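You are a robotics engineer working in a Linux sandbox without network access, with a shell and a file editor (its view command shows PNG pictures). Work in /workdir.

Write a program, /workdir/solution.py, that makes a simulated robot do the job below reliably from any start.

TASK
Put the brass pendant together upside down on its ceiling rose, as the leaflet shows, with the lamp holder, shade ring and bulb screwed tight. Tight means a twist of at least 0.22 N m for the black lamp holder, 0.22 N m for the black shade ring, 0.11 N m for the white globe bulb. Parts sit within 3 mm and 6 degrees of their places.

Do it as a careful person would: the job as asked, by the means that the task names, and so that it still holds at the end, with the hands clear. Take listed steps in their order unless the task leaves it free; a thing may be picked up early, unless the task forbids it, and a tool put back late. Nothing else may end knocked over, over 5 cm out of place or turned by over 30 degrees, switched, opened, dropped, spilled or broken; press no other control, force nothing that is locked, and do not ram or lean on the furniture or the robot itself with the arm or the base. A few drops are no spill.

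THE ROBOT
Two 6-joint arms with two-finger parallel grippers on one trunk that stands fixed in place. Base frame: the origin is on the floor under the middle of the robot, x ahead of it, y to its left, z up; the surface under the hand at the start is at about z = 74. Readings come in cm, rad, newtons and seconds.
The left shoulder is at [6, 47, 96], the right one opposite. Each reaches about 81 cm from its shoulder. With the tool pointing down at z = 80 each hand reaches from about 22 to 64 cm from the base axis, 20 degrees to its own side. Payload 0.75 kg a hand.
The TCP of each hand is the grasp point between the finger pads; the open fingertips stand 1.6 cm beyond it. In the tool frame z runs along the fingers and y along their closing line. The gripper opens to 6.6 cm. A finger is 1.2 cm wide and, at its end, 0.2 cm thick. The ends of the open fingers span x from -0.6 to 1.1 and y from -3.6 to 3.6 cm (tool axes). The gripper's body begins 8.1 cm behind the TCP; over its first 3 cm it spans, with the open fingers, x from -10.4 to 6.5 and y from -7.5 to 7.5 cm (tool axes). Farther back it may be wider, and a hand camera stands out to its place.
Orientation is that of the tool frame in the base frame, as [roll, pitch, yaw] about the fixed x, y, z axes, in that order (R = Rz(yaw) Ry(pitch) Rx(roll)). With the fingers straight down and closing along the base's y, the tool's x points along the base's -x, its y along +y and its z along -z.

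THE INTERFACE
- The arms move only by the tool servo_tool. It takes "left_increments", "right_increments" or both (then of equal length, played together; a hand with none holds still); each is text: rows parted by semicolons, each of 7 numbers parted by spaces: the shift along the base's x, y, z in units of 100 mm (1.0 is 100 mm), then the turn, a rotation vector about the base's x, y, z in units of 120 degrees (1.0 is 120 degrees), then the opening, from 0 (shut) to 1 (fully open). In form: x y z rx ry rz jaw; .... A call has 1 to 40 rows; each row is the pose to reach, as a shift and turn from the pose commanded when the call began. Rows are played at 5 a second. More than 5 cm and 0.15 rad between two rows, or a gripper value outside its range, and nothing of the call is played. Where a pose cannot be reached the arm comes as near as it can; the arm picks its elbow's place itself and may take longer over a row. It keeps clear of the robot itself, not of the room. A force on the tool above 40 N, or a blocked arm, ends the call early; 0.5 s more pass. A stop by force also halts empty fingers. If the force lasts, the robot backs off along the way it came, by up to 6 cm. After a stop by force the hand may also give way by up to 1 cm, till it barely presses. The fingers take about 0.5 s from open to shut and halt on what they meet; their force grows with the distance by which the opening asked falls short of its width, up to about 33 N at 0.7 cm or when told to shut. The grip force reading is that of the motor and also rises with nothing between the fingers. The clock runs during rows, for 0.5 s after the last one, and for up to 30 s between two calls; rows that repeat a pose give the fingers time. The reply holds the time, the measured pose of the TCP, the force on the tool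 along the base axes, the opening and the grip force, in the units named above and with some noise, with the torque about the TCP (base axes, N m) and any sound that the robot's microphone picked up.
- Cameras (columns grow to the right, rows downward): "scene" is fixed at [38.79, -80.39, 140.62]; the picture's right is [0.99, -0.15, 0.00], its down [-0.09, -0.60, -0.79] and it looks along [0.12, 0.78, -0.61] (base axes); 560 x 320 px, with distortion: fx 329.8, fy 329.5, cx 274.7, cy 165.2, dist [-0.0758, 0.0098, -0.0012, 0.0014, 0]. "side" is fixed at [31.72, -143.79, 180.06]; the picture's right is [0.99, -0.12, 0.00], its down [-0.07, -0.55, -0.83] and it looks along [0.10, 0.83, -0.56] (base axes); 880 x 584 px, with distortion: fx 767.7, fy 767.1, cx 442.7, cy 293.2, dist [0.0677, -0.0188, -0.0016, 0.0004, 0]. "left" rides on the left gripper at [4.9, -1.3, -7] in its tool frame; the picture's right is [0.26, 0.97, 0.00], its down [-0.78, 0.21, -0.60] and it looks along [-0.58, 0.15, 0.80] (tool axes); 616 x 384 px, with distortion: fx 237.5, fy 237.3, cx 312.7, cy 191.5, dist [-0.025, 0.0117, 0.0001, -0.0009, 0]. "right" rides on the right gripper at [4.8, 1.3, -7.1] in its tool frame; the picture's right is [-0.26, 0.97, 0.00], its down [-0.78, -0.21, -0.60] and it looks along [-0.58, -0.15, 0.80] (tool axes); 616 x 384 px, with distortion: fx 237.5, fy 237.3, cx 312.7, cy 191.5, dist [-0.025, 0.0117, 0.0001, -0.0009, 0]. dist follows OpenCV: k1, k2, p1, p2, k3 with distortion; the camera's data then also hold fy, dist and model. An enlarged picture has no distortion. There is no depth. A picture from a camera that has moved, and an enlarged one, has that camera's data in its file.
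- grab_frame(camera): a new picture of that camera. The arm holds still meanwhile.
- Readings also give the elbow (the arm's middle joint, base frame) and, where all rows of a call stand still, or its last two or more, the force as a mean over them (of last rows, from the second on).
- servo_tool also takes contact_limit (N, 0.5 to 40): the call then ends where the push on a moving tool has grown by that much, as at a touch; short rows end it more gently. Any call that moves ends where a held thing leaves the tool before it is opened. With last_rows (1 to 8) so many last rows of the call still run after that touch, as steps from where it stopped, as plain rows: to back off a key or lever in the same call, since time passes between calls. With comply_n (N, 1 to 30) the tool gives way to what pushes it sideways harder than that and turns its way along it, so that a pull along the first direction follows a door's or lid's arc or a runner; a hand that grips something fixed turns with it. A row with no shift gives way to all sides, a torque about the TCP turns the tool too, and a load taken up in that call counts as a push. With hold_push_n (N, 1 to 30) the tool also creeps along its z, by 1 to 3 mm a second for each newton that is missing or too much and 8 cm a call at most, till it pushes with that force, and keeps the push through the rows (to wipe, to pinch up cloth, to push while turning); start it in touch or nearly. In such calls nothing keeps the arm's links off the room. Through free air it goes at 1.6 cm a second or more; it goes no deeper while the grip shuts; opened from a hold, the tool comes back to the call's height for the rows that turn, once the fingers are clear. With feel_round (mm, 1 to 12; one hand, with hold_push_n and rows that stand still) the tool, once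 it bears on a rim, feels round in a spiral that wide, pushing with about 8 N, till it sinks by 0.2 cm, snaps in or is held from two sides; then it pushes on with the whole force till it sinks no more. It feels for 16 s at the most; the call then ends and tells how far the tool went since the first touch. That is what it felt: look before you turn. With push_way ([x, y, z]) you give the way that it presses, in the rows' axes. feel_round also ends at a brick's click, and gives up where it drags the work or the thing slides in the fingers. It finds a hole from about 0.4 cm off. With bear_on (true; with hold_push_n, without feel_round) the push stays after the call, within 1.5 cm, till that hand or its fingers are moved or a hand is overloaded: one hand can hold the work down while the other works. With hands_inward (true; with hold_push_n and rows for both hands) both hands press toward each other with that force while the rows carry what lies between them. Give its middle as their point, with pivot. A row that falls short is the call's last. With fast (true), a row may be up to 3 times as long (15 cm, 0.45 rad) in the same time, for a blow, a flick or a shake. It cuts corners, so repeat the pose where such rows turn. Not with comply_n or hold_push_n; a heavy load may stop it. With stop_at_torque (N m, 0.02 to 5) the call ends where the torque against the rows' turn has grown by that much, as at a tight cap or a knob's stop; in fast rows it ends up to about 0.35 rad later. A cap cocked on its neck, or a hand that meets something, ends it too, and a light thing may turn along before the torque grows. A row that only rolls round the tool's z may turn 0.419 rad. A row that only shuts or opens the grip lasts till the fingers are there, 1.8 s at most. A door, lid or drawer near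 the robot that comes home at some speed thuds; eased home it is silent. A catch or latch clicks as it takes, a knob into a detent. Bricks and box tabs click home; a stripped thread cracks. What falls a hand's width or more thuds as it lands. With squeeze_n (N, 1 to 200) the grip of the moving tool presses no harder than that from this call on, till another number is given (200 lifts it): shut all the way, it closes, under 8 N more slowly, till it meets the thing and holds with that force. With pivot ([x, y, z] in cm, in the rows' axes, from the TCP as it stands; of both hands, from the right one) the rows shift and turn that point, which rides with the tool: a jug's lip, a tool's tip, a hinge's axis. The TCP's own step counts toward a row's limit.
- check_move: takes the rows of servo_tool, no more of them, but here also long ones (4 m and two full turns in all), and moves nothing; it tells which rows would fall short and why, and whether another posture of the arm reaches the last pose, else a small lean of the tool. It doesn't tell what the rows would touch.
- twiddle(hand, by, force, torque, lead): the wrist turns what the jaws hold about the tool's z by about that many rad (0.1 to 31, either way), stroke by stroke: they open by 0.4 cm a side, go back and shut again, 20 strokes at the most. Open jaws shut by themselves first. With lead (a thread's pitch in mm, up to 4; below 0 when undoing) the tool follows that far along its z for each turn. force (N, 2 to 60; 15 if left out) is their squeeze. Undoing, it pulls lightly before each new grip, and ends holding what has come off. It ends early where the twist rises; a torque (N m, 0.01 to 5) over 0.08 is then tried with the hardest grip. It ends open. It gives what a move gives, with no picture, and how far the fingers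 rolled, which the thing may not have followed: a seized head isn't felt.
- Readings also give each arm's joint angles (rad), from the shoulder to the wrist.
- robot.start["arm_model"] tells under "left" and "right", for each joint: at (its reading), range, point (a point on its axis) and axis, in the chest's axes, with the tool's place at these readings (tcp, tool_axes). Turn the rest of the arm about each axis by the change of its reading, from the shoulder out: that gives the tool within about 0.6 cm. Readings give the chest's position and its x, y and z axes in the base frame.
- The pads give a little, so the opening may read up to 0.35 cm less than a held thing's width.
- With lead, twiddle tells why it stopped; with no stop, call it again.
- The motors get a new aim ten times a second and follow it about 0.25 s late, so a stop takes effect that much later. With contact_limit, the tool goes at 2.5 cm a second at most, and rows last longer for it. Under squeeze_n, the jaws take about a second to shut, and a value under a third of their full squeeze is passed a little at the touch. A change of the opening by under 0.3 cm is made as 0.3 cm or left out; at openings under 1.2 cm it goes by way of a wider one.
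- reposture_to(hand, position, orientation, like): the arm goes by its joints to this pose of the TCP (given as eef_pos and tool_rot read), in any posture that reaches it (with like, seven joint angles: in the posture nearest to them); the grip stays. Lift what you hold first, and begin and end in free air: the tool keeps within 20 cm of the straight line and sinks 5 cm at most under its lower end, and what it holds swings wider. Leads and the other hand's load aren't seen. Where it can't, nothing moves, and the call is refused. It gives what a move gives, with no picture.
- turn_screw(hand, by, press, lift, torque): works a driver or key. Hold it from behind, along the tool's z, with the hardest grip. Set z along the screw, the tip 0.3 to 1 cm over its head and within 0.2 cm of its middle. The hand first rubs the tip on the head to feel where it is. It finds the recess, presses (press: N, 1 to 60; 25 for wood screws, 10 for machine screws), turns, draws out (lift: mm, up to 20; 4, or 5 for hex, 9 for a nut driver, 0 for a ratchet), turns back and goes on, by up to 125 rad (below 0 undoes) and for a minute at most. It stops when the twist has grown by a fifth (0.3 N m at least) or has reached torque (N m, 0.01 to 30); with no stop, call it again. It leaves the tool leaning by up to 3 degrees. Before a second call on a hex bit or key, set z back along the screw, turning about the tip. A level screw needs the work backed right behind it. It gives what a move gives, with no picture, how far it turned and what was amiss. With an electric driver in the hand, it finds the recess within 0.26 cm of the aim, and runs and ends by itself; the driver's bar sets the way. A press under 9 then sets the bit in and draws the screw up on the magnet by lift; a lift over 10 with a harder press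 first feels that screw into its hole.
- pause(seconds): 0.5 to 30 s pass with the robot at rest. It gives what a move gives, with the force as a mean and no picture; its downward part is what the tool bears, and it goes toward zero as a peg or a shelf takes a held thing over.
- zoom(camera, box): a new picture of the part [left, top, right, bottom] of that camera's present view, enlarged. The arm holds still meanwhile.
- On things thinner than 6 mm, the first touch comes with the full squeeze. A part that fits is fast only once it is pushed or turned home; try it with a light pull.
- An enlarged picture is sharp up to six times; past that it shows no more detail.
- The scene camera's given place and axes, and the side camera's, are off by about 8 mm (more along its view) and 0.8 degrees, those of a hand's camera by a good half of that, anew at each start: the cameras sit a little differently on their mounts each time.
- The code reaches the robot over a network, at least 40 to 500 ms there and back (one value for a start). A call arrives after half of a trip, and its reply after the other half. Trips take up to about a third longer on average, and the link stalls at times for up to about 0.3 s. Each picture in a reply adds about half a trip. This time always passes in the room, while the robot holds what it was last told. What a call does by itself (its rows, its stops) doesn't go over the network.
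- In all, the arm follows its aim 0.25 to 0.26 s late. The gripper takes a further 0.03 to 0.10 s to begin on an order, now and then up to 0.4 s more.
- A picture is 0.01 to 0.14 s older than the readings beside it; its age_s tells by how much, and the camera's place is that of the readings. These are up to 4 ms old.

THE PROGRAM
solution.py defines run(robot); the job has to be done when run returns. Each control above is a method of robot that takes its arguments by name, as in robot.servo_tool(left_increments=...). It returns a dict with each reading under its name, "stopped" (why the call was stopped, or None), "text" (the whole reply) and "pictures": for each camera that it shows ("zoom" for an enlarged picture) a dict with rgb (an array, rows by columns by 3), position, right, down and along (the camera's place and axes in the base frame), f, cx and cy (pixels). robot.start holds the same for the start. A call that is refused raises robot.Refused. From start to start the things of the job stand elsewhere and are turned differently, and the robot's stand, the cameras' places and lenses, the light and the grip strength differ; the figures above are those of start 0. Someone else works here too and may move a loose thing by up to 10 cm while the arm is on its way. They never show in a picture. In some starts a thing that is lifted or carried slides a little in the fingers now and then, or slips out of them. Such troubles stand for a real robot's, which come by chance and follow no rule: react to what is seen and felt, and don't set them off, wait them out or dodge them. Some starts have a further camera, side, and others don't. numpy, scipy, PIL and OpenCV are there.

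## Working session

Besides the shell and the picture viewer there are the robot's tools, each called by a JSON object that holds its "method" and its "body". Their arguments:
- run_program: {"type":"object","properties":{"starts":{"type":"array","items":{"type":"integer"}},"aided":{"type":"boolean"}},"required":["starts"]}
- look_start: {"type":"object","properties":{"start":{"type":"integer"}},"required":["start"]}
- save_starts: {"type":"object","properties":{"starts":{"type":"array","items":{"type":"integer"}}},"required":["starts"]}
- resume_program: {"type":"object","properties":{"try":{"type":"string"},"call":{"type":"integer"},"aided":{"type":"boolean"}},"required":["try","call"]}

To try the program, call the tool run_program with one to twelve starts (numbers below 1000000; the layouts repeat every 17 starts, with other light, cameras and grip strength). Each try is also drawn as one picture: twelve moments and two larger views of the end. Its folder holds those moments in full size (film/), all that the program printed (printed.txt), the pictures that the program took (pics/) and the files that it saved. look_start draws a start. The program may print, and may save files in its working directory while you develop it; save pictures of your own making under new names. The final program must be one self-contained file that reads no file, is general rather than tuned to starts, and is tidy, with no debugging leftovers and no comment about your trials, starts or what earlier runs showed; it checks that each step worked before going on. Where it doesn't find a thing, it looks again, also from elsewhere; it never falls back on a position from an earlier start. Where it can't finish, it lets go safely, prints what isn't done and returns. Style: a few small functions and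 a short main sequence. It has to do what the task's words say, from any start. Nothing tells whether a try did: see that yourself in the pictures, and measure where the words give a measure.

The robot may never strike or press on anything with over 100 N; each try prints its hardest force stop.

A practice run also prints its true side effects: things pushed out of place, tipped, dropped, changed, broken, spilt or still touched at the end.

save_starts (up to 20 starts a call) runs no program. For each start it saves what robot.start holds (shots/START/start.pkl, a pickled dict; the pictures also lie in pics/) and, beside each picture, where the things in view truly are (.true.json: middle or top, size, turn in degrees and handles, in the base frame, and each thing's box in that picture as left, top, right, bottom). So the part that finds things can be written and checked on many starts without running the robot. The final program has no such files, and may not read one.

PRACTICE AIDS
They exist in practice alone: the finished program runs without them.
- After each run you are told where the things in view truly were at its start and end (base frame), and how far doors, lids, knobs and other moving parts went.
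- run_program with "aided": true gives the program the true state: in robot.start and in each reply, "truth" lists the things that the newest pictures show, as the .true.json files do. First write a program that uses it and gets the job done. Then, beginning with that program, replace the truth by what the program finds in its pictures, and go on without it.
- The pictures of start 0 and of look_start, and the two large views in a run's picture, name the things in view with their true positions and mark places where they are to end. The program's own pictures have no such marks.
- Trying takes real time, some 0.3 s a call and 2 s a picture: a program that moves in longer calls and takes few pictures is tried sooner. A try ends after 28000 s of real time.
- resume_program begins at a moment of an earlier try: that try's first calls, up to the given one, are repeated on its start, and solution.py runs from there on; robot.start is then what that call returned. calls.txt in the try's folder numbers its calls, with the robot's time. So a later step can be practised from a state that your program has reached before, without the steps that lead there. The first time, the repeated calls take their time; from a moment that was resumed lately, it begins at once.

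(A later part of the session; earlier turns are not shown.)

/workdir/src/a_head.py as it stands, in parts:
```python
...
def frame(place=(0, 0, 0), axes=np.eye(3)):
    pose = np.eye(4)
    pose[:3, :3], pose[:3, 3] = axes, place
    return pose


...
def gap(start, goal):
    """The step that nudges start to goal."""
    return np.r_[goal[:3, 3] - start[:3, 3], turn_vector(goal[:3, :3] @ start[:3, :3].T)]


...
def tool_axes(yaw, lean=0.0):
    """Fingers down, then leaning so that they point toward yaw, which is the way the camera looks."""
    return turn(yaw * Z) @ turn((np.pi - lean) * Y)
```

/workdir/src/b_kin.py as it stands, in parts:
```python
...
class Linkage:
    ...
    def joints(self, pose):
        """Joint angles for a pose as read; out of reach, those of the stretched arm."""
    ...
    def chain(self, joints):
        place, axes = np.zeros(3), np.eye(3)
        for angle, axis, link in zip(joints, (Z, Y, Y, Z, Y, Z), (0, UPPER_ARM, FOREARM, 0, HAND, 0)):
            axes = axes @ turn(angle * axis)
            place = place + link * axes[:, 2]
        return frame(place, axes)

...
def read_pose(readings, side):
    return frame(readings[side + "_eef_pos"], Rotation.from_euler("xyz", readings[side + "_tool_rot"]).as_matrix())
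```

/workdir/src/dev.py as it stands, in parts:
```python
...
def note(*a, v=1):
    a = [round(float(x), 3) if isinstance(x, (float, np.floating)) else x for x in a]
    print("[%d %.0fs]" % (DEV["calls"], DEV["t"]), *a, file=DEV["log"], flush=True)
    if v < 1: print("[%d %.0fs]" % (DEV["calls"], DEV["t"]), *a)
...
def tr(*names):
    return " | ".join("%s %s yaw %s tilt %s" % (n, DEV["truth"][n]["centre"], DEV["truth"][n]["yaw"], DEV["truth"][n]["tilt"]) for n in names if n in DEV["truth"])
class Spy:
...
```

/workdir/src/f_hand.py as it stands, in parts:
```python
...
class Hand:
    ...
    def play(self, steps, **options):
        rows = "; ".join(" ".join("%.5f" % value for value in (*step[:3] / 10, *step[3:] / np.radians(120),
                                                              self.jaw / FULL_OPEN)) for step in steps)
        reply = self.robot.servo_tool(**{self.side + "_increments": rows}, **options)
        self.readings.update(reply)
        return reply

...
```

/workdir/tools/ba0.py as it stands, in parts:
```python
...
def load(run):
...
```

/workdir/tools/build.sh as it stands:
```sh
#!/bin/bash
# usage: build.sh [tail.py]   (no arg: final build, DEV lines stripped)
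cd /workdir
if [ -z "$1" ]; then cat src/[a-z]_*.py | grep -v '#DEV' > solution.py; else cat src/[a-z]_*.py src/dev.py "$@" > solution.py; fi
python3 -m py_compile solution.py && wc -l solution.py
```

View /workdir/tmp/m.jpg

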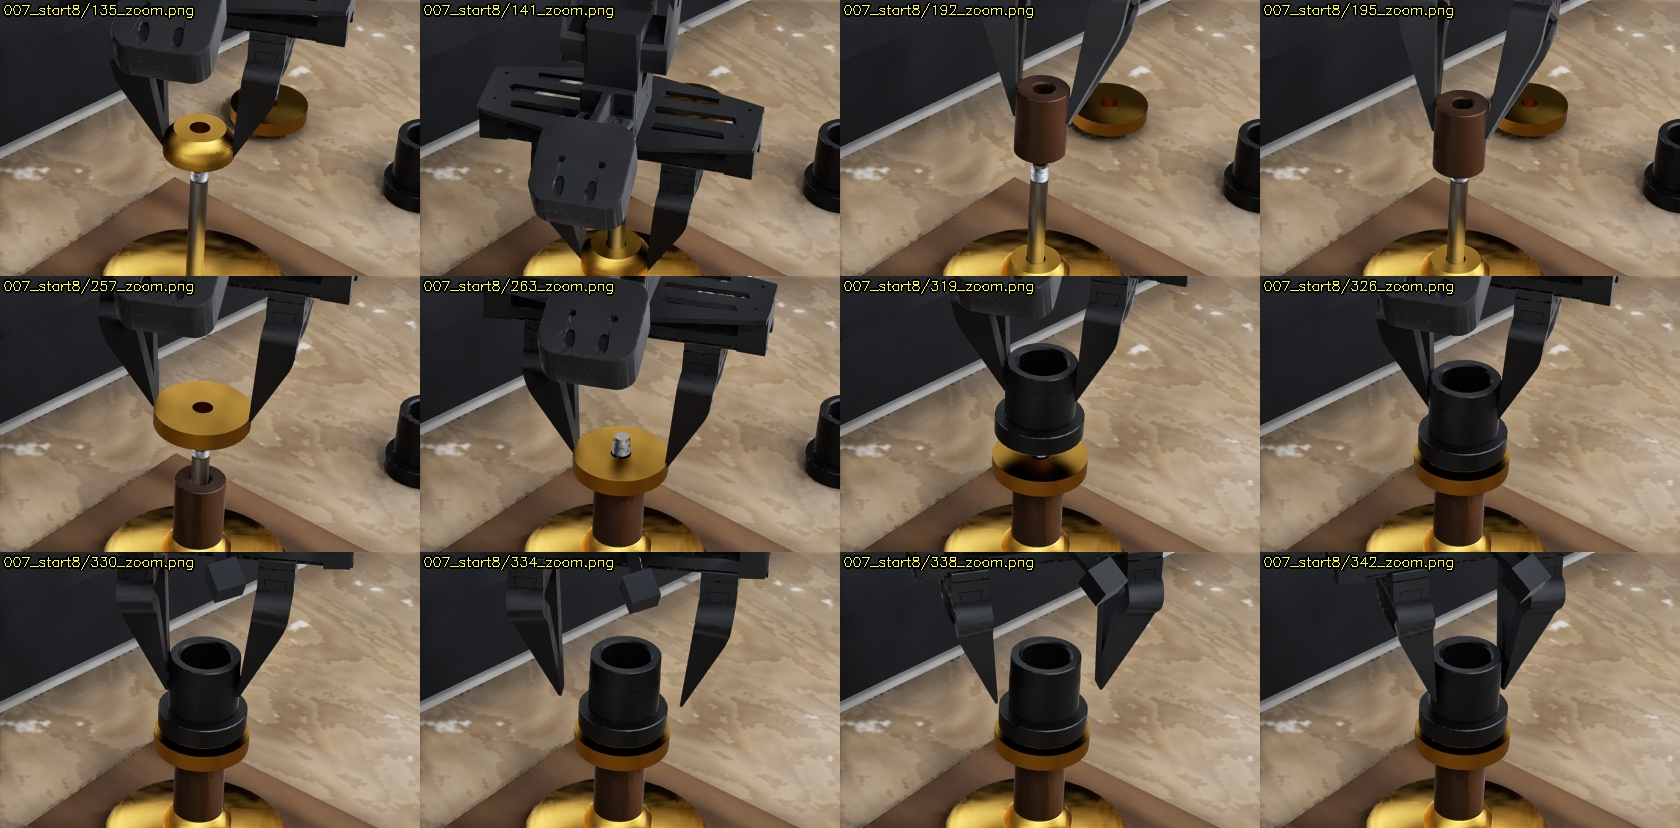

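```bash
cd /workdir; grep settle runs/007_start8/log.txt | sed -n 1,45p | cut -c1-100; python3 - <<'E'
import pickle
st=pickle.load(open('shots/8/start.pkl','rb'))
print({k:v for k,v in st.items() if k not in('pictures','text')})
E
```

```text
[65 104s]    settle [-0.08  0.28  0.22] [ 0.13 -0.13  0.23]
[66 104s]    settle [0.04 0.21 0.32] [ 0.07 -0.29  0.46]
[67 105s]    settle [-0.01 -0.02  0.33] [ 0.05 -0.34  0.23]
[68 106s]    settle [ 0.03 -0.1   0.19] [-0.24 -0.11 -0.34]
[69 107s]    settle [ 0.1  -0.08  0.11] [-0.15 -0.2   0.06]
[70 108s]    settle [ 0.18 -0.08  0.08] [-0.23 -0.42  0.06]
[73 110s]    settle [-0.5   0.23 -0.78] [0.66 1.01 0.03]
[74 111s]    settle [-0.16  0.08 -0.19] [ 0.03  0.76 -0.22]
[75 111s]    settle [0.11 0.01 0.06] [ 0.11 -0.    0.48]
[76 112s]    settle [ 0.24 -0.02  0.06] [-0.09 -0.36  0.31]
[77 113s]    settle [ 0.16 -0.14  0.05] [-0.24 -0.24 -0.26]
[78 114s]    settle [ 0.16 -0.1   0.05] [-0.13 -0.28 -0.09]
[80 116s]    settle [-0.08 -0.13 -0.16] [-0.07  0.24 -0.56]
[81 116s]    settle [ 0.02 -0.14 -0.01] [-0.17 -0.02 -0.22]
[82 117s]    settle [0.07 0.09 0.03] [-0.14 -0.1   0.41]
[83 118s]    settle [0.03 0.14 0.04] [-0.04 -0.01  0.24]
[84 119s]    settle [-0.03  0.01  0.05] [-0.04 -0.01  0.12]
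[91 130s]    settle [ 0.34 -0.97  1.  ] [-0.55 -0.47  0.21]
[92 131s]    settle [ 0.33 -0.94  0.44] [-0.11 -0.19  0.21]
[93 131s]    settle [ 0.32 -0.93  0.4 ] [-0.11 -0.19  0.21]
[94 132s]    settle [ 0.31 -0.93  0.37] [-0.06 -0.16  0.21]
[95 133s]    settle [ 0.31 -0.93  0.34] [-0.06 -0.16  0.21]
[96 134s]    settle [ 0.25 -0.86 -0.3 ] [0.37 0.12 0.12]
[101 136s]    settle [-0.06 -0.15  0.83] [-0.87 -0.51 -0.18]
[102 137s]    settle [ 0.06 -0.03  0.3 ] [-0.42 -0.16 -0.18]
[103 138s]    settle [ 0.08 -0.02  0.22] [-0.24 -0.12 -0.13]
[104 139s]    settle [ 0.05  0.02 -0.08] [0.16 0.13 0.21]
[105 140s]    settle [ 0.01  0.06 -0.42] [0.54 0.37 0.18]
[106 140s]    settle [ 0.02  0.07 -0.74] [0.47 0.26 0.02]
[107 141s]    settle [ 0.04  0.05 -0.53] [0.47 0.26 0.02]
[108 142s]    settle [ 0.01  0.05 -0.27] [0.57 0.32 0.01]
[109 143s]    settle [ 0.11 -0.11  0.03] [-0.08  0.05 -0.21]
[110 144s]    settle [ 0.04 -0.05  0.12] [-0.32 -0.1  -0.15]
[125 166s]    settle [-0.09  0.11 -2.39] [ 1.56  1.6  -0.04]
[126 167s]    settle [ 0.26 -0.24  0.05] [-0.   -0.26 -0.12]
[127 168s]    settle [0.04 0.02 0.11] [ 0.   -0.26 -0.11]
[129 169s]    settle [ 0.09  0.08 -0.11] [-0.29 -0.12  0.3 ]
[130 170s]    settle [-0.12  0.27 -0.21] [0.44 0.62 0.37]
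[131 170s]    settle [0.04 0.1  0.11] [0.17 0.31 0.17]
[132 171s]    settle [ 0.16 -0.03  0.24] [-0.16 -0.26  0.02]
[133 172s]    settle [ 0.15 -0.15  0.31] [-0.19 -0.48 -0.41]
[134 173s]    settle [ 0.03 -0.2   0.29] [-0.52 -0.13 -0.09]
[136 175s]    settle [-0.06  0.04 -0.5 ] [ 0.09 -0.02 -0.05]
[137 176s]    settle [-0.14  0.1  -0.42] [ 0.36  0.36 -0.06]
[138 177s]    settle [-0.24  0.21 -0.33] [ 0.73  0.72 -0.07]
{'stopped': None, 't': 0.0, 'left_eef_pos': [37.29, 18.8, 101.71], 'left_tool_rot': [3.129, -0.012, 3.14], 'left_ft_force': [0.6, 0.4, -0.5], 'left_moment': [0.03, -0.09, 0.01], 'left_opening': 6.59, 'left_grasp_force': 0.1, 'left_joint angles': [0.735, 0.227, 0.0, 1.419, 0.0, 1.513, 0.731], 'left_elbow': [15.3, 38.6, 123.9], 'right_eef_pos': [26.97, -10.26, 107.1], 'right_tool_rot': [-3.128, -0.009, -3.138], 'right_ft_force': [-1.0, 0.0, 0.0], 'right_moment': [-0.01, -0.04, 0.04], 'right_opening': 6.59, 'right_grasp_force': 0.0, 'right_joint angles': [1.052, 0.236, 0.0, 1.225, 0.0, 1.696, 1.047], 'right_elbow': [12.3, -35.91, 123.81], 'chest position': [0.0, 0.0, 96.0], 'chest axes': [[1.0, -0.0002, 0.0], [0.0002, 1.0, 0.0], [0.0, 0.0, 1.0]], 'arm_model': {'left': {'at': [0.73426, 0.22602, 0.0, 1.41878, -0.00052, 1.5139, 0.73112], 'range': [[-3.05433, 3.05433], [-1.81514, 1.22173], [0.0, 0.0], [0.03491, 3.10669], [-3.05433, 3.05433], [-1.8326, 2.19911], [-3.05433, 3.05433]], 'point': [[6.0, 47.0, -4.8], [6.0, 47.0, 0.0], [6.0, 47.0, 0.0], [15.3, 38.61, 27.9], [30.11, 25.24, 26.42], [37.51, 18.56, 25.68], [37.38, 18.68, 15.21]], 'axis': [[0.0, 0.0, -1.0], [0.67, 0.7423, 0.0], [0.0, 0.0, 0.0], [0.67, 0.7423, 0.0], [-0.7403, 0.6682, 0.0739], [0.6701, 0.7423, 0.0005], [0.0124, -0.0118, 0.9999]], 'slides': [False, False, False, False, False, False, False], 'tcp':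 [37.27, 18.79, 5.71], 'tool_axes': [[-0.9999, 0.0022, 0.0116], [0.0024, 0.9999, 0.0118], [-0.0116, 0.0118, -0.9999]]}, 'right': {'at': [1.05226, 0.23614, 0.0, 1.2247, 0.00087, 1.69681, 1.0472], 'range': [[-3.05433, 3.05433], [-1.81514, 1.22173], [0.0, 0.0], [0.03491, 3.10669], [-3.05433, 3.05433], [-1.8326, 2.19911], [-3.05433, 3.05433]], 'point': [[6.0, -47.0, -4.81], [6.0, -47.0, 0.0], [6.0, -47.0, 0.0], [12.35, -35.87, 27.77], [22.2, -18.61, 29.97], [27.13, -9.97, 31.06], [27.04, -10.12, 20.59]], 'axis': [[0.0, 0.0, 1.0], [-0.8686, 0.4956, 0.0], [0.0, 0.0, 0.0], [-0.8686, 0.4956, 0.0], [0.4926, 0.8633, 0.1096], [-0.8686, 0.4955, 0.0008], [-0.0087, -0.0136, -0.9999]], 'slides': [False, False, False, False, False, False, False], 'tcp': [26.96, -10.25, 11.09], 'tool_axes': [[-1.0, -0.0044, 0.008], [-0.0045, 0.9999, -0.0136], [-0.0079, -0.0136, -0.9999]]}}}
```

```bash
cd /workdir; cat > exp/e3.py <<'E'
def run(robot):
    robot = Spy(robot); readings = dict(robot.start)
    h = Hand(robot, "right", readings); K = h.linkage
    S = dict(cmd=h.read); data = []
    fk = lambda j: frame(K.shoulder) @ K.chain(j)
    def rows(tag, js):
        path = [fk(j) for j in js]
        r = h.play([gap(S["cmd"], p) for p in path]); S["cmd"] = path[-1]
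        data.append((tag, r["t"], js[-1], K.joints(h.read), h.read, r["right_ft_force"], r["right_moment"], r["right_joint angles"]))
    j0 = K.joints(frame((40, -12, 89), tool_axes(0.8)))
    rows("go", np.linspace(K.joints(h.read), j0, 14))
    for k in range(4): rows("wait", [j0] * 2)
    for s in list(range(1, 11)) + list(range(9, -11, -1)) + list(range(-9, 1)):
        rows("stair", [j0 + s * 0.002])
    rng = np.random.default_rng(0)
    for amp, n, rep in ((0, 1, 1), (0.015, 10, 1), (0.015, 6, 2), (0.008, 6, 1), (0.025, 10, 1)):
        for k in range(6):
            rows("away", [j0 + rng.choice([-1, 1], 6) * 0.025] * 2)
            rows("deg%.3f_%d_%d" % (amp, n, rep), [j0 + amp * (1 - i / n) * (-1) ** i * np.array([1, 1, -1, 1, 1, 1]) for i in range(n + 1) for _ in range(rep)])
    pickle.dump(data, open("id.pkl", "wb"))
E
tools/build.sh exp/e3.py
```

```text
655 solution.py
```

{"method": "run_program", "body": {"starts": [0,8,10], "aided": true}}

```text
start 0: the program ran to its end; ended at 161 s after 105 calls; force stops 0; side effects: none; picture: runs/008_start0/film.png
truly, at the start (base frame, cm): pendant ceiling rose middle [49.1, -4.7, 80.0], turned -102.0 degrees; small brass collar middle [43.0, 29.5, 74.8], turned -169.0 degrees; walnut sleeve middle [53.5, 38.1, 76.0], turned 104.0 degrees; wide brass boss middle [30.4, 1.9, 74.8], turned -114.0 degrees; brass dome shade middle [54.3, -35.0, 76.1], turned -168.0 degrees; red heat washer middle [33.2, -22.5, 74.4], turned -59.0 degrees; black lamp holder middle [45.4, 12.5, 76.3], turned -36.0 degrees; black shade ring middle [35.1, -31.6, 74.6], turned -104.0 degrees; white globe bulb middle [36.1, 19.0, 76.0], turned 86.0 degrees; bulb block middle [52.0, 26.0, 75.0],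 turned -90.0 degrees
truly, at the end (base frame, cm): pendant ceiling rose middle [49.1, -4.7, 80.0], turned -102.0 degrees; small brass collar middle [43.0, 29.5, 74.8], turned -169.0 degrees; walnut sleeve middle [53.5, 38.1, 76.0], turned 104.0 degrees; wide brass boss middle [30.4, 1.9, 74.8], turned -114.0 degrees; brass dome shade middle [54.3, -35.0, 76.1], turned -168.0 degrees; red heat washer middle [33.2, -22.5, 74.4], turned -59.0 degrees; black lamp holder middle [45.4, 12.5, 76.3], turned -36.0 degrees; black shade ring middle [35.1, -31.6, 74.6], turned -104.0 degrees; white globe bulb middle [36.1, 19.0, 76.0], turned 86.0 degrees; bulb block middle [52.0, 26.0, 75.0], turned -90.0 degrees; pendant leaflet middle [80.3, -5.1, 87.3], turned -77.0 degrees

start 8: the program ran to its end; ended at 144 s after 105 calls; force stops 0; side effects: none; picture: runs/008_start8/film.png
truly, at the start (base frame, cm): pendant ceiling rose middle [36.7, 0.0, 80.0], turned 6.0 degrees; small brass collar middle [33.0, 36.9, 74.8], turned 74.0 degrees; walnut sleeve middle [54.6, -1.0, 76.0], turned 50.0 degrees; wide brass boss middle [24.0, 19.8, 74.8], turned -117.0 degrees; brass dome shade middle [41.7, -35.9, 76.1], turned 92.0 degrees; red heat washer middle [26.1, -17.1, 74.4], turned 106.0 degrees; black lamp holder middle [36.6, 21.3, 76.3], turned 153.0 degrees; black shade ring middle [27.6, -34.9, 74.6], turned -113.0 degrees; white globe bulb middle [57.7, 17.8, 76.0], turned 177.0 degrees; bulb block middle [50.3, 28.9, 75.0], turned -117.0 degrees; pendant leaflet middle [70.0, 4.9, 87.3], turned -89.0 degrees
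truly, at the end (base frame, cm): pendant ceiling rose middle [41.5, 8.0, 80.0], turned 3.0 degrees; small brass collar middle [33.0, 36.9, 74.8], turned 74.0 degrees; walnut sleeve middle [54.6, -1.0, 76.0], turned 50.0 degrees; wide brass boss middle [24.0, 19.8, 74.8], turned -117.0 degrees; brass dome shade middle [41.7, -35.9, 76.1], turned 92.0 degrees; red heat washer middle [26.1, -17.1, 74.4], turned 106.0 degrees; black lamp holder middle [36.6, 21.3, 76.3], turned 153.0 degrees; black shade ring middle [27.6, -34.9, 74.6], turned -113.0 degrees; white globe bulb middle [57.7, 17.8, 76.0], turned 177.0 degrees; bulb block middle [50.3, 28.9, 75.0], turned -117.0 degrees; pendant leaflet middle [70.0, 4.9, 87.3], turned -89.0 degrees

start 10: the program ran to its end; ended at 149 s after 105 calls; force stops 0; side effects: none; picture: runs/008_start10/film.png
truly, at the start (base frame, cm): pendant ceiling rose middle [51.5, -1.8, 80.0], turned -76.0 degrees; small brass collar middle [53.8, 34.6, 74.8], turned -80.0 degrees; walnut sleeve middle [31.3, -8.2, 76.0], turned 168.0 degrees; wide brass boss middle [55.8, 15.8, 74.8], turned -137.0 degrees; brass dome shade middle [52.4, -25.8, 76.1], turned 109.0 degrees; red heat washer middle [34.8, -24.9, 74.4], turned -93.0 degrees; black lamp holder middle [34.1, 9.8, 76.3], turned -123.0 degrees; black shade ring middle [36.2, -32.7, 74.6], turned -97.0 degrees; white globe bulb middle [35.2, 19.7, 76.0], turned 40.0 degrees; bulb block middle [52.0, 26.0, 75.0], turned -90.0 degrees
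truly, at the end (base frame, cm): pendant ceiling rose middle [51.5, -1.8, 80.0], turned -76.0 degrees; small brass collar middle [53.8, 34.6, 74.8], turned -80.0 degrees; walnut sleeve middle [31.3, -8.2, 76.0], turned 168.0 degrees; wide brass boss middle [55.8, 15.8, 74.8], turned -137.0 degrees; brass dome shade middle [52.4, -25.8, 76.1], turned 109.0 degrees; red heat washer middle [34.8, -24.9, 74.4], turned -93.0 degrees; black lamp holder middle [34.1, 9.8, 76.3], turned -123.0 degrees; black shade ring middle [36.2, -32.7, 74.6], turned -97.0 degrees; white globe bulb middle [35.2, 19.7, 76.0], turned 40.0 degrees; bulb block middle [52.0, 26.0, 75.0], turned -90.0 degrees; pendant leaflet middle [76.4, -15.6, 87.3], turned -86.0 degrees
```

```bash
ls /workdir/runs
```

```text
002_start0
003_start8
004_start0
004_start7
005_start0
006_start0
006_start10
006_start8
007_start8
008_start0
008_start10
008_start8
```

View /workdir/runs/008_start8/film.png

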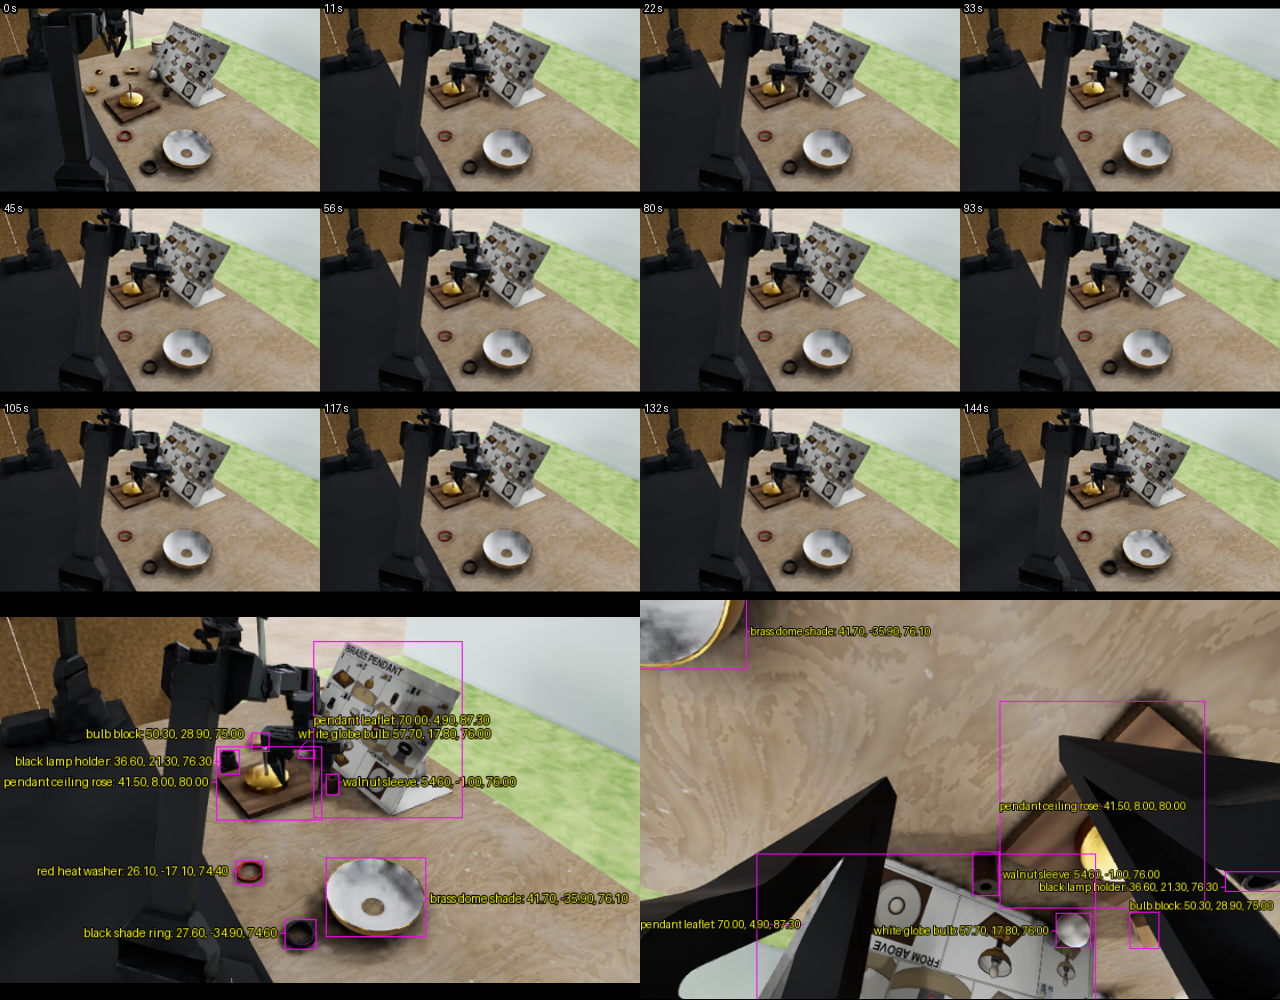

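```bash
cd /workdir; python3 - <<'E'
import pickle,numpy as np
np.set_printoptions(suppress=True,linewidth=200,precision=1)
for s in (0,8,10):
    D=pickle.load(open(f'runs/008_start{s}/id.pkl','rb')); j0=D[0][2]
    print('start',s)
    if s==0:
      for d in D[:45]: print(d[0],'%.1f'%d[1],'%5.1f'%((d[2]-j0)[0]*1e3),(d[3]-j0)*1e3,d[5])
    tags=sorted({d[0] for d in D if d[0].startswith('deg')})
    for t in tags:
        E=np.array([d[3]-j0 for d in D if d[0]==t])*1e3; P=np.array([d[4][:3,3] for d in D if d[0]==t])*10; F=np.array([d[5] for d in D if d[0]==t])
        print(t,E.mean(0),E.std(0),'mm',P.std(0),'F',F.mean(0),F.std(0))
E
```

```text
start 0
go 3.6   0.0 [-3.2 -9.  -2.4 16.4  9.4 -3. ] [1.0, 0.2, 2.3]
wait 4.8   0.0 [-2.9 -7.4 -3.  16.4 10.5 -5.7] [-1.1, -1.2, 2.4]
wait 6.1   0.0 [-2.9 -7.5 -1.7 16.4  9.3 -5.7] [-0.7, -0.6, 2.3]
wait 7.3   0.0 [-4.  -6.2 -2.6 18.5 10.9 -7.4] [-1.2, -1.1, 2.7]
wait 8.4   0.0 [-4.1 -6.2 -1.9 18.5 10.2 -7.6] [-1.4, -1.2, 1.4]
stair 9.4   2.0 [-4.  -7.1  5.  18.6  4.3 -7.6] [1.8, 3.4, 1.9]
stair 10.4   4.0 [-4.1 -6.1  6.7 20.7  4.5 -8.3] [1.3, 1.6, 2.8]
stair 11.4   6.0 [-2.4 -3.9  7.6 20.7  8.3 -4.6] [0.0, 0.1, 1.0]
stair 12.4   8.0 [ 2.3 -0.8  8.6 19.7 11.1  0.5] [0.4, 0.3, 2.0]
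stair 13.4  10.0 [ 3.2  1.1 10.6 24.1 16.2  2.1] [-1.3, -1.3, 0.9]
stair 14.3  12.0 [ 4.4  3.7 10.  26.2 18.1  1.7] [1.2, 2.1, 2.2]
stair 15.3  14.0 [ 7.5  2.  17.8 27.5 16.   5.4] [-0.1, -0.4, 1.0]
stair 16.3  16.0 [ 9.4  2.8 21.8 26.5 15.1  7.6] [1.5, 1.0, 2.3]
stair 17.3  18.0 [11.6  4.7 23.1 29.9 18.9  8.7] [-1.1, -1.2, 0.7]
stair 18.3  20.0 [12.8  9.6 25.8 32.2 23.2  8.4] [-3.1, -3.3, 0.5]
stair 19.3  18.0 [13.  10.5 24.9 32.2 23.2  8.6] [-0.7, -0.2, 1.3]
stair 20.2  16.0 [13.  10.9 24.2 32.2 25.4  8.6] [-4.4, -4.3, -0.7]
stair 21.2  14.0 [10.6  9.6 25.5 29.9 18.6  5.8] [-0.6, -1.4, 0.2]
stair 22.2  12.0 [ 6.8 10.9 23.9 29.7 18.   3. ] [-2.0, -1.1, -0.3]
stair 23.2  10.0 [ 5.3 10.3 23.  27.4 15.6  1.1] [-1.3, -0.8, -0.4]
stair 24.2   8.0 [ 4.  10.5 19.7 25.2 15.7  0.6] [-4.0, -4.7, -1.9]
stair 25.2   6.0 [ 3.5 10.1 18.1 20.9 13.8  0.3] [-1.4, -1.5, -0.6]
stair 26.1   4.0 [-0.1  9.7 15.3 20.9  9.9 -0.3] [-1.6, -0.8, -1.5]
stair 27.1   2.0 [-2.   9.9 13.9 19.7  9.2 -2.8] [-3.1, -3.2, -2.7]
stair 28.1   0.0 [ -3.2   8.7   9.4  20.5   8.1 -12.3] [-0.1, -0.1, -1.3]
stair 29.1  -2.0 [ -7.    9.1   7.7  20.5   6.5 -15.2] [0.8, 1.7, -1.4]
stair 30.1  -4.0 [ -8.1   9.1   5.5  13.2  -0.5 -15. ] [2.9, 3.8, -1.3]
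stair 31.1  -6.0 [-10.3   7.5   6.9  13.2  -2.3 -15.2] [-1.6, -1.1, -3.4]
stair 32.1  -8.0 [-12.    8.5  -1.1  13.1   3.9 -18.9] [-2.0, -1.9, -4.0]
stair 33.1 -10.0 [-14.    6.8  -0.    5.8   0.3 -20.5] [0.4, 0.7, -2.8]
stair 34.1 -12.0 [-15.1   5.9  -2.    3.8  -3.8 -22.9] [1.8, 2.8, -2.4]
stair 35.1 -14.0 [-15.9   6.6  -7.4   3.9  -4.1 -23.7] [-0.6, -0.9, -2.9]
stair 36.0 -16.0 [-20.6   1.2  -8.3   4.3 -10.8 -24.6] [4.4, 3.9, -1.8]
stair 37.0 -18.0 [-21.4   2.1 -11.6   2.2  -9.5 -26.7] [-1.9, -0.7, -4.5]
stair 38.0 -20.0 [-22.3   0.3 -10.5  -3.2 -10.8 -25.8] [0.1, -0.2, -3.1]
stair 39.0 -18.0 [-22.2   1.2 -14.1  -3.1 -11.1 -25.7] [3.2, 4.0, -2.4]
stair 40.0 -16.0 [-22.9   0.2 -13.1   2.4 -13.  -28.3] [3.3, 4.3, -1.7]
stair 40.9 -14.0 [-22.7  -0.2 -12.8   2.4 -12.9 -28.1] [6.2, 6.2, 0.1]
stair 41.9 -12.0 [-21.3  -0.4 -12.6   2.1  -3.  -26.6] [0.6, 1.3, -1.6]
stair 42.9 -10.0 [-17.3  -2.  -11.3   2.2  -5.7 -24.6] [5.9, 5.5, 0.3]
stair 43.9  -8.0 [-16.5  -0.8 -10.8   4.2  -4.3 -24.5] [1.7, 1.4, -1.1]
stair 44.9  -6.0 [-16.   -1.2  -9.1  11.5  -3.5 -21.4] [2.1, 2.5, -1.2]
stair 45.8  -4.0 [-11.1  -1.4  -6.4   9.2  -1.1 -14.7] [2.2, 1.4, 0.1]
stair 47.0  -2.0 [ -9.6  -0.8  -6.7  11.2   7.6 -12.7] [1.5, 1.8, 1.1]
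stair 48.2   0.0 [ -9.2  -2.1   0.8  14.3   6.4 -13.3] [0.7, 0.0, 1.1]
deg0.000_1_1 [ -7.4   8.3   7.1  19.5   4.9 -11. ] [0.6 9.4 8.5 2.2 3.8 3.5] mm [2.3 2.5 6.5] F [ 1.6  1.8 -0.9] [2.9 2.9 2.4]
deg0.008_6_1 [ -7.4  -0.5   9.4  16.2   6.3 -11.5] [0.7 8.3 3.3 0.4 3.9 1.9] mm [0.2 0.5 4. ] F [-2.6 -2.5 -0.6] [3.1 3.  0.8]
deg0.015_10_1 [ -6.5   6.8   6.   16.2   4.6 -11.6] [0.8 7.2 2.9 1.5 3.5 1.6] mm [0.9 0.9 3.7] F [ 0.9  1.2 -0.9] [2.5 2.6 1.3]
deg0.015_6_2 [ -6.9   3.3   5.5  16.4   3.4 -10.8] [1.2 2.6 1.1 1.2 2.3 1.8] mm [0.5 0.5 1.4] F [ 1.9  1.7 -0.1] [1.6 1.3 0.5]
deg0.025_10_1 [ -6.    3.    5.1  15.    7.1 -10.2] [1.  5.3 2.5 2.  1.3 1. ] mm [0.7 0.7 2.7] F [ 0.1  0.3 -0.1] [1.3 1.5 1.1]
start 8
deg0.000_1_1 [ -8.1   7.6  11.7  18.5   4.9 -15.1] [0.7 9.6 9.  3.2 6.3 4. ] mm [1.9 2.1 6.5] F [ 2.9  2.3 -1.1] [2.2 2.7 1.5]
deg0.008_6_1 [ -7.5  -1.1  11.7  16.7   4.4 -12.8] [1.4 8.  3.8 1.5 3.2 2.3] mm [0.8 0.4 3.7] F [-2.  -2.6 -0.8] [3.5 3.5 0.8]
deg0.015_10_1 [ -5.8   4.5   9.2  17.8   4.7 -12. ] [0.6 6.7 2.7 1.  3.6 1.5] mm [0.5 0.6 3.9] F [ 0.6  0.6 -0.8] [3.6 3.8 1.2]
deg0.015_6_2 [ -6.5   4.9   8.7  18.2   3.3 -14.3] [1.5 4.4 4.4 1.5 3.6 3.8] mm [0.7 1.1 2. ] F [ 1.5  1.5 -0.1] [1.6 2.4 1.1]
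deg0.025_10_1 [ -7.1   0.9   7.1  16.7   3.2 -13.2] [1.1 5.3 2.7 0.8 2.7 1. ] mm [0.5 0.7 2.9] F [ 1.2  1.  -0.1] [2.2 2.3 0.9]
start 10
deg0.000_1_1 [-5.8 10.2  4.6 16.   6.1 -9.5] [1.3 9.6 5.  3.2 5.1 2.6] mm [1.5 1.6 5.6] F [ 1.2  1.  -0.8] [2.1 2.  2.3]
deg0.008_6_1 [ -5.1   4.    3.8  13.5   8.3 -10.1] [ 0.7 10.3  3.2  2.2  2.6  2.2] mm [0.6 0.6 4.8] F [-1.9 -1.4 -0.5] [3. 3. 1.]
deg0.015_10_1 [ -6.3  10.6   1.3  14.6   9.2 -14.2] [1.5 6.3 2.1 0.8 1.6 1.4] mm [0.6 0.9 3.3] F [-0.8 -0.4 -1.3] [1.  1.4 1.2]
deg0.015_6_2 [ -5.8   8.    2.4  15.9   6.8 -13.1] [1.1 3.3 1.7 1.5 2.5 2.6] mm [0.4 0.7 1.9] F [ 1.7  1.9 -0.6] [0.8 0.9 0.9]
deg0.025_10_1 [ -6.    5.4   3.8  13.9   5.6 -12.1] [1.5 7.5 4.  1.3 1.3 2.2] mm [0.4 0.7 2.7] F [ 1.3  1.4 -0.4] [2.6 2.6 0.5]
```

```bash
cd /workdir
cat > tools/state.py <<'E'
import sys,pickle
d=pickle.load(open(f'/workdir/runs/{sys.argv[1]}/dev.pkl','rb')); d.pop('fits',None)
open('/workdir/exp/state.py','w').write('STATE = pickle.loads(%r)\n'%pickle.dumps(d))
E
python3 tools/state.py 007_start8
cat > exp/e4.py <<'E'
def run(robot):
    print(robot.start.keys(), robot.start.get("pictures", {}).keys())
    robot = Spy(robot); S = dict(jaw=0)
    def play(steps, **o):
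        rows = "; ".join(" ".join("%.5f" % v for v in (*s[:3] / 10, *s[3:] / np.radians(120), S["jaw"] / 6.6)) for s in steps)
        S["r"] = robot.servo_tool(left_increments=rows, **o); return S["r"]
    def roll(a, pace, **o):
        z = read_pose(S["r"], "left")[:3, 2]; n = int(np.ceil(abs(a) / pace))
        return play([np.r_[0, 0, 0, z * a * (k + 1) / n] for k in range(n)], **o)
    play([np.zeros(6)])
    for k in range(12):
        S["jaw"] = 5; play([np.zeros(6)] * 2); roll(-(1.2 if k == 0 else 2.4), .14)
        S["jaw"] = 0; play([np.zeros(6)] * 3, squeeze_n=12)
        r = roll(2.4, .14, stop_at_torque=0.15); note(r["left_joint angles"], tr("holder", "rose"))
        if r["stopped"]: break
    for k in range(14):
        r = roll(0.02, .02); note(r["left_joint angles"][-1], r["left_moment"], tr("holder", "rose"))
    robot.grab_frame(camera="left"); note(tr("holder", "rose"))
E
tools/build.sh exp/e4.py
```

```text
653 solution.py
```

{"method": "resume_program", "body": {"try": "007_start8", "call": 287, "aided": true}}

```text
start 8: the program ran to its end; ended at 418 s after 36 calls; force stops 0; side effects: pend holder is still touched; picture: runs/009_start8/film.png
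truly, at the start (base frame, cm): pendant ceiling rose middle [36.7, 0.0, 80.0], turned 6.0 degrees; small brass collar middle [33.0, 36.9, 74.8], turned 74.0 degrees; walnut sleeve middle [54.6, -1.0, 76.0], turned 50.0 degrees; wide brass boss middle [24.0, 19.8, 74.8], turned -117.0 degrees; brass dome shade middle [41.7, -35.9, 76.1], turned 92.0 degrees; red heat washer middle [26.1, -17.1, 74.4], turned 106.0 degrees; black lamp holder middle [36.6, 21.3, 76.3], turned 153.0 degrees; black shade ring middle [27.6, -34.9, 74.6], turned -113.0 degrees; white globe bulb middle [57.7, 17.8, 76.0], turned 177.0 degrees; bulb block middle [50.3, 28.9, 75.0], turned -117.0 degrees; pendant leaflet middle [70.0, 4.9, 87.3], turned -89.0 degrees
truly, at the end (base frame, cm): pendant ceiling rose middle [35.9, 1.8, 80.0], turned -1.0 degrees; small brass collar middle [35.9, 1.7, 78.6], turned 44.0 degrees; walnut sleeve middle [35.9, 1.7, 81.4], turned 23.0 degrees; wide brass boss middle [35.9, 1.7, 84.2], turned -135.0 degrees; brass dome shade middle [41.7, -35.9, 76.1], turned 92.0 degrees; red heat washer middle [26.1, -17.1, 74.4], turned 106.0 degrees; black lamp holder middle [35.9, 1.8, 87.6], turned 166.0 degrees; black shade ring middle [27.6, -34.9, 74.6], turned -113.0 degrees; white globe bulb middle [57.7, 17.8, 76.0], turned 177.0 degrees; pendant leaflet middle [70.0, 4.9, 87.3], turned -89.0 degrees; bulb block middle [50.3, 28.9, 75.0], turned -117.0 degrees
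dict_keys(['stopped', 'text', 't', 'left_eef_pos', 'left_tool_rot', 'left_ft_force', 'left_mean force', 'left_moment', 'left_opening', 'left_grasp_force', 'left_joint angles', 'left_elbow', 'right_eef_pos', 'right_tool_rot', 'right_ft_force', 'right_mean force', 'right_moment', 'right_opening', 'right_grasp_force', 'right_joint angles', 'right_elbow', "left joints allow a turn about the tool's z of", 'the left tool went since the first touch', 'chest position', 'chest axes', 'truth', 'pictures', 'arm_model']) dict_keys([])
```

```bash
cd /workdir; d=$(ls -d runs/* | tail -1); echo $d; cat $d/printed.txt | head; cut -c1-330 $d/log.txt | grep -v squeeze_n
```

```text
runs/009_start8
dict_keys(['stopped', 'text', 't', 'left_eef_pos', 'left_tool_rot', 'left_ft_force', 'left_mean force', 'left_moment', 'left_opening', 'left_grasp_force', 'left_joint angles', 'left_elbow', 'right_eef_pos', 'right_tool_rot', 'right_ft_force', 'right_mean force', 'right_moment', 'right_opening', 'right_grasp_force', 'right_joint angles', 'right_elbow', "left joints allow a turn about the tool's z of", 'the left tool went since the first touch', 'chest position', 'chest axes', 'truth', 'pictures', 'arm_model']) dict_keys([])
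[5 359s]   > servo_tool left {'stop_at_torque': 0.15}   [35.79, 0.1, 88.57] F [-12.7, 13.0, -0.1] M [-0.3, -0.16, 0.08] open 3.84 10.6
[5 359s] [1.004, 0.852, 0.0, 0.812, 0.002, 1.518, -1.215] holder [36.2, 0.9, 87.7] yaw 2.0 tilt 0 | rose [36.2, 0.9, 80.1] yaw 4.0 tilt 0
[9 373s]   > servo_tool left {'stop_at_torque': 0.15}   [35.83, 0.15, 88.65] F [-10.0, 9.7, 0.9] M [-0.31, -0.34, 0.12] open 3.89 12.3
[9 373s] [1.005, 0.96, 0.0, 0.606, -0.005, 1.7, -1.21] holder [36.3, 1.2, 87.6] yaw -76.0 tilt 0 | rose [36.3, 1.2, 80.1] yaw 2.0 tilt 0
[13 386s]   > servo_tool left {'stop_at_torque': 0.15}  ['left hand out of reach, approached as far as the arm can: row 10 (row 10: the arm is stretched; short by 0.2 cm and 0.07 rad)'] [36.58, 0.46, 88.44] F [1.1, -5.8, 1.2] M [0.27, -0.09, 0.1] open 3.81 10.4
[13 386s] [0.988, 1.147, 0.0, 0.251, 0.005, 1.929, -0.087] holder [36.1, 1.6, 87.6] yaw -105.0 tilt 0 | rose [36.1, 1.6, 80.0] yaw 0.0 tilt 0
[15 391s]   > servo_tool left {}  ['left hand out of reach, approached as far as the arm can: row 12 (row 12: the arm is stretched; short by 0.2 cm and 0.07 rad)'] [37.17, 1.19, 88.71] F [-2.7, 3.7, 1.2] M [-0.25, -0.1, -0.04] open 5.02 0.1
[17 396s]   > servo_tool left {'stop_at_torque': 0.15}  ['left hand out of reach, approached as far as the arm can: row 8 (row 8: the arm is stretched; short by 0.3 cm and 0.07 rad)'] [36.71, 0.97, 88.56] F [-0.6, -0.9, -0.4] M [-0.15, -0.25, 0.06] open 3.84 9.5
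[17 396s] [0.979, 1.159, 0.0, 0.225, 0.012, 1.96, 0.447] holder [35.9, 1.8, 87.6] yaw -164.0 tilt 0 | rose [35.9, 1.8, 80.0] yaw -1.0 tilt 0
[19 400s]   > servo_tool left {}  ['left hand out of reach, approached as far as the arm can: row 10 (row 10: the arm is stretched; short by 0.2 cm and 0.07 rad)'] [37.0, 1.7, 88.62] F [-1.0, 2.9, 2.4] M [-0.22, -0.07, -0.06] open 5.07 1.0
[21 403s]   > servo_tool left {'stop_at_torque': 0.15} STOP:stopped in row 4 (left hand): the held thing left the tool; the commanded pose is now the measured one ['stopped in row 4 (left hand): the held thing left the tool; the commanded pose is now the measured one'] [36.59, 1.56, 88.46] F [5.9, -7.4, 4.3] M [-0.06, 0.15, -0.0
[21 403s] [0.976, 1.114, 0.0, 0.323, 0.007, 1.932, 1.267] holder [35.9, 1.8, 87.6] yaw -176.0 tilt 0 | rose [35.9, 1.8, 80.0] yaw -1.0 tilt 0
[22 404s] 1.253 [0.12, -0.03, 0.06] holder [35.9, 1.8, 87.6] yaw -177.0 tilt 0 | rose [35.9, 1.8, 80.0] yaw -1.0 tilt 0
[23 405s] 1.23 [0.1, -0.02, 0.07] holder [35.9, 1.8, 87.6] yaw -179.0 tilt 0 | rose [35.9, 1.8, 80.0] yaw -1.0 tilt 0
[24 406s] 1.216 [-0.02, 0.02, 0.06] holder [35.9, 1.8, 87.6] yaw -180.0 tilt 0 | rose [35.9, 1.8, 80.0] yaw -1.0 tilt 0
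[25 407s] 1.194 [-0.54, -0.27, 0.08] holder [35.9, 1.8, 87.6] yaw 179.0 tilt 0 | rose [35.9, 1.8, 80.0] yaw -1.0 tilt 0
[26 408s] 1.175 [0.01, 0.12, 0.04] holder [35.9, 1.8, 87.6] yaw 178.0 tilt 0 | rose [35.9, 1.8, 80.0] yaw -1.0 tilt 0
[27 409s] 1.152 [-0.05, 0.03, 0.08] holder [35.9, 1.8, 87.6] yaw 176.0 tilt 0 | rose [35.9, 1.8, 80.0] yaw -1.0 tilt 0
[28 410s] 1.138 [-0.01, 0.07, 0.07] holder [35.9, 1.8, 87.6] yaw 175.0 tilt 0 | rose [35.9, 1.8, 80.0] yaw -1.0 tilt 0
[29 411s] 1.115 [-0.24, -0.21, 0.07] holder [35.9, 1.8, 87.6] yaw 174.0 tilt 0 | rose [35.9, 1.8, 80.0] yaw -1.0 tilt 0
[30 412s] 1.093 [0.03, 0.13, 0.06] holder [35.9, 1.8, 87.6] yaw 172.0 tilt 0 | rose [35.9, 1.8, 80.0] yaw -1.0 tilt 0
[31 413s] 1.07 [-0.46, -0.22, 0.06] holder [35.9, 1.8, 87.6] yaw 171.0 tilt 0 | rose [35.9, 1.8, 80.0] yaw -1.0 tilt 0
[32 414s] 1.059 [-0.4, -0.17, 0.03] holder [35.9, 1.8, 87.6] yaw 170.0 tilt 0 | rose [35.9, 1.8, 80.0] yaw -1.0 tilt 0
[33 415s] 1.04 [-0.39, -0.18, 0.07] holder [35.9, 1.8, 87.6] yaw 169.0 tilt 0 | rose [35.9, 1.8, 80.0] yaw -1.0 tilt 0
[34 417s] 1.019 [-0.22, -0.13, 0.05] holder [35.9, 1.8, 87.6] yaw 168.0 tilt 0 | rose [35.9, 1.8, 80.0] yaw -1.0 tilt 0
[35 418s] 0.99 [-0.41, -0.25, 0.06] holder [35.9, 1.8, 87.6] yaw 166.0 tilt 0 | rose [35.9, 1.8, 80.0] yaw -1.0 tilt 0
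[36 418s] holder [35.9, 1.8, 87.6] yaw 166.0 tilt 0 | rose [35.9, 1.8, 80.0] yaw -1.0 tilt 0
```

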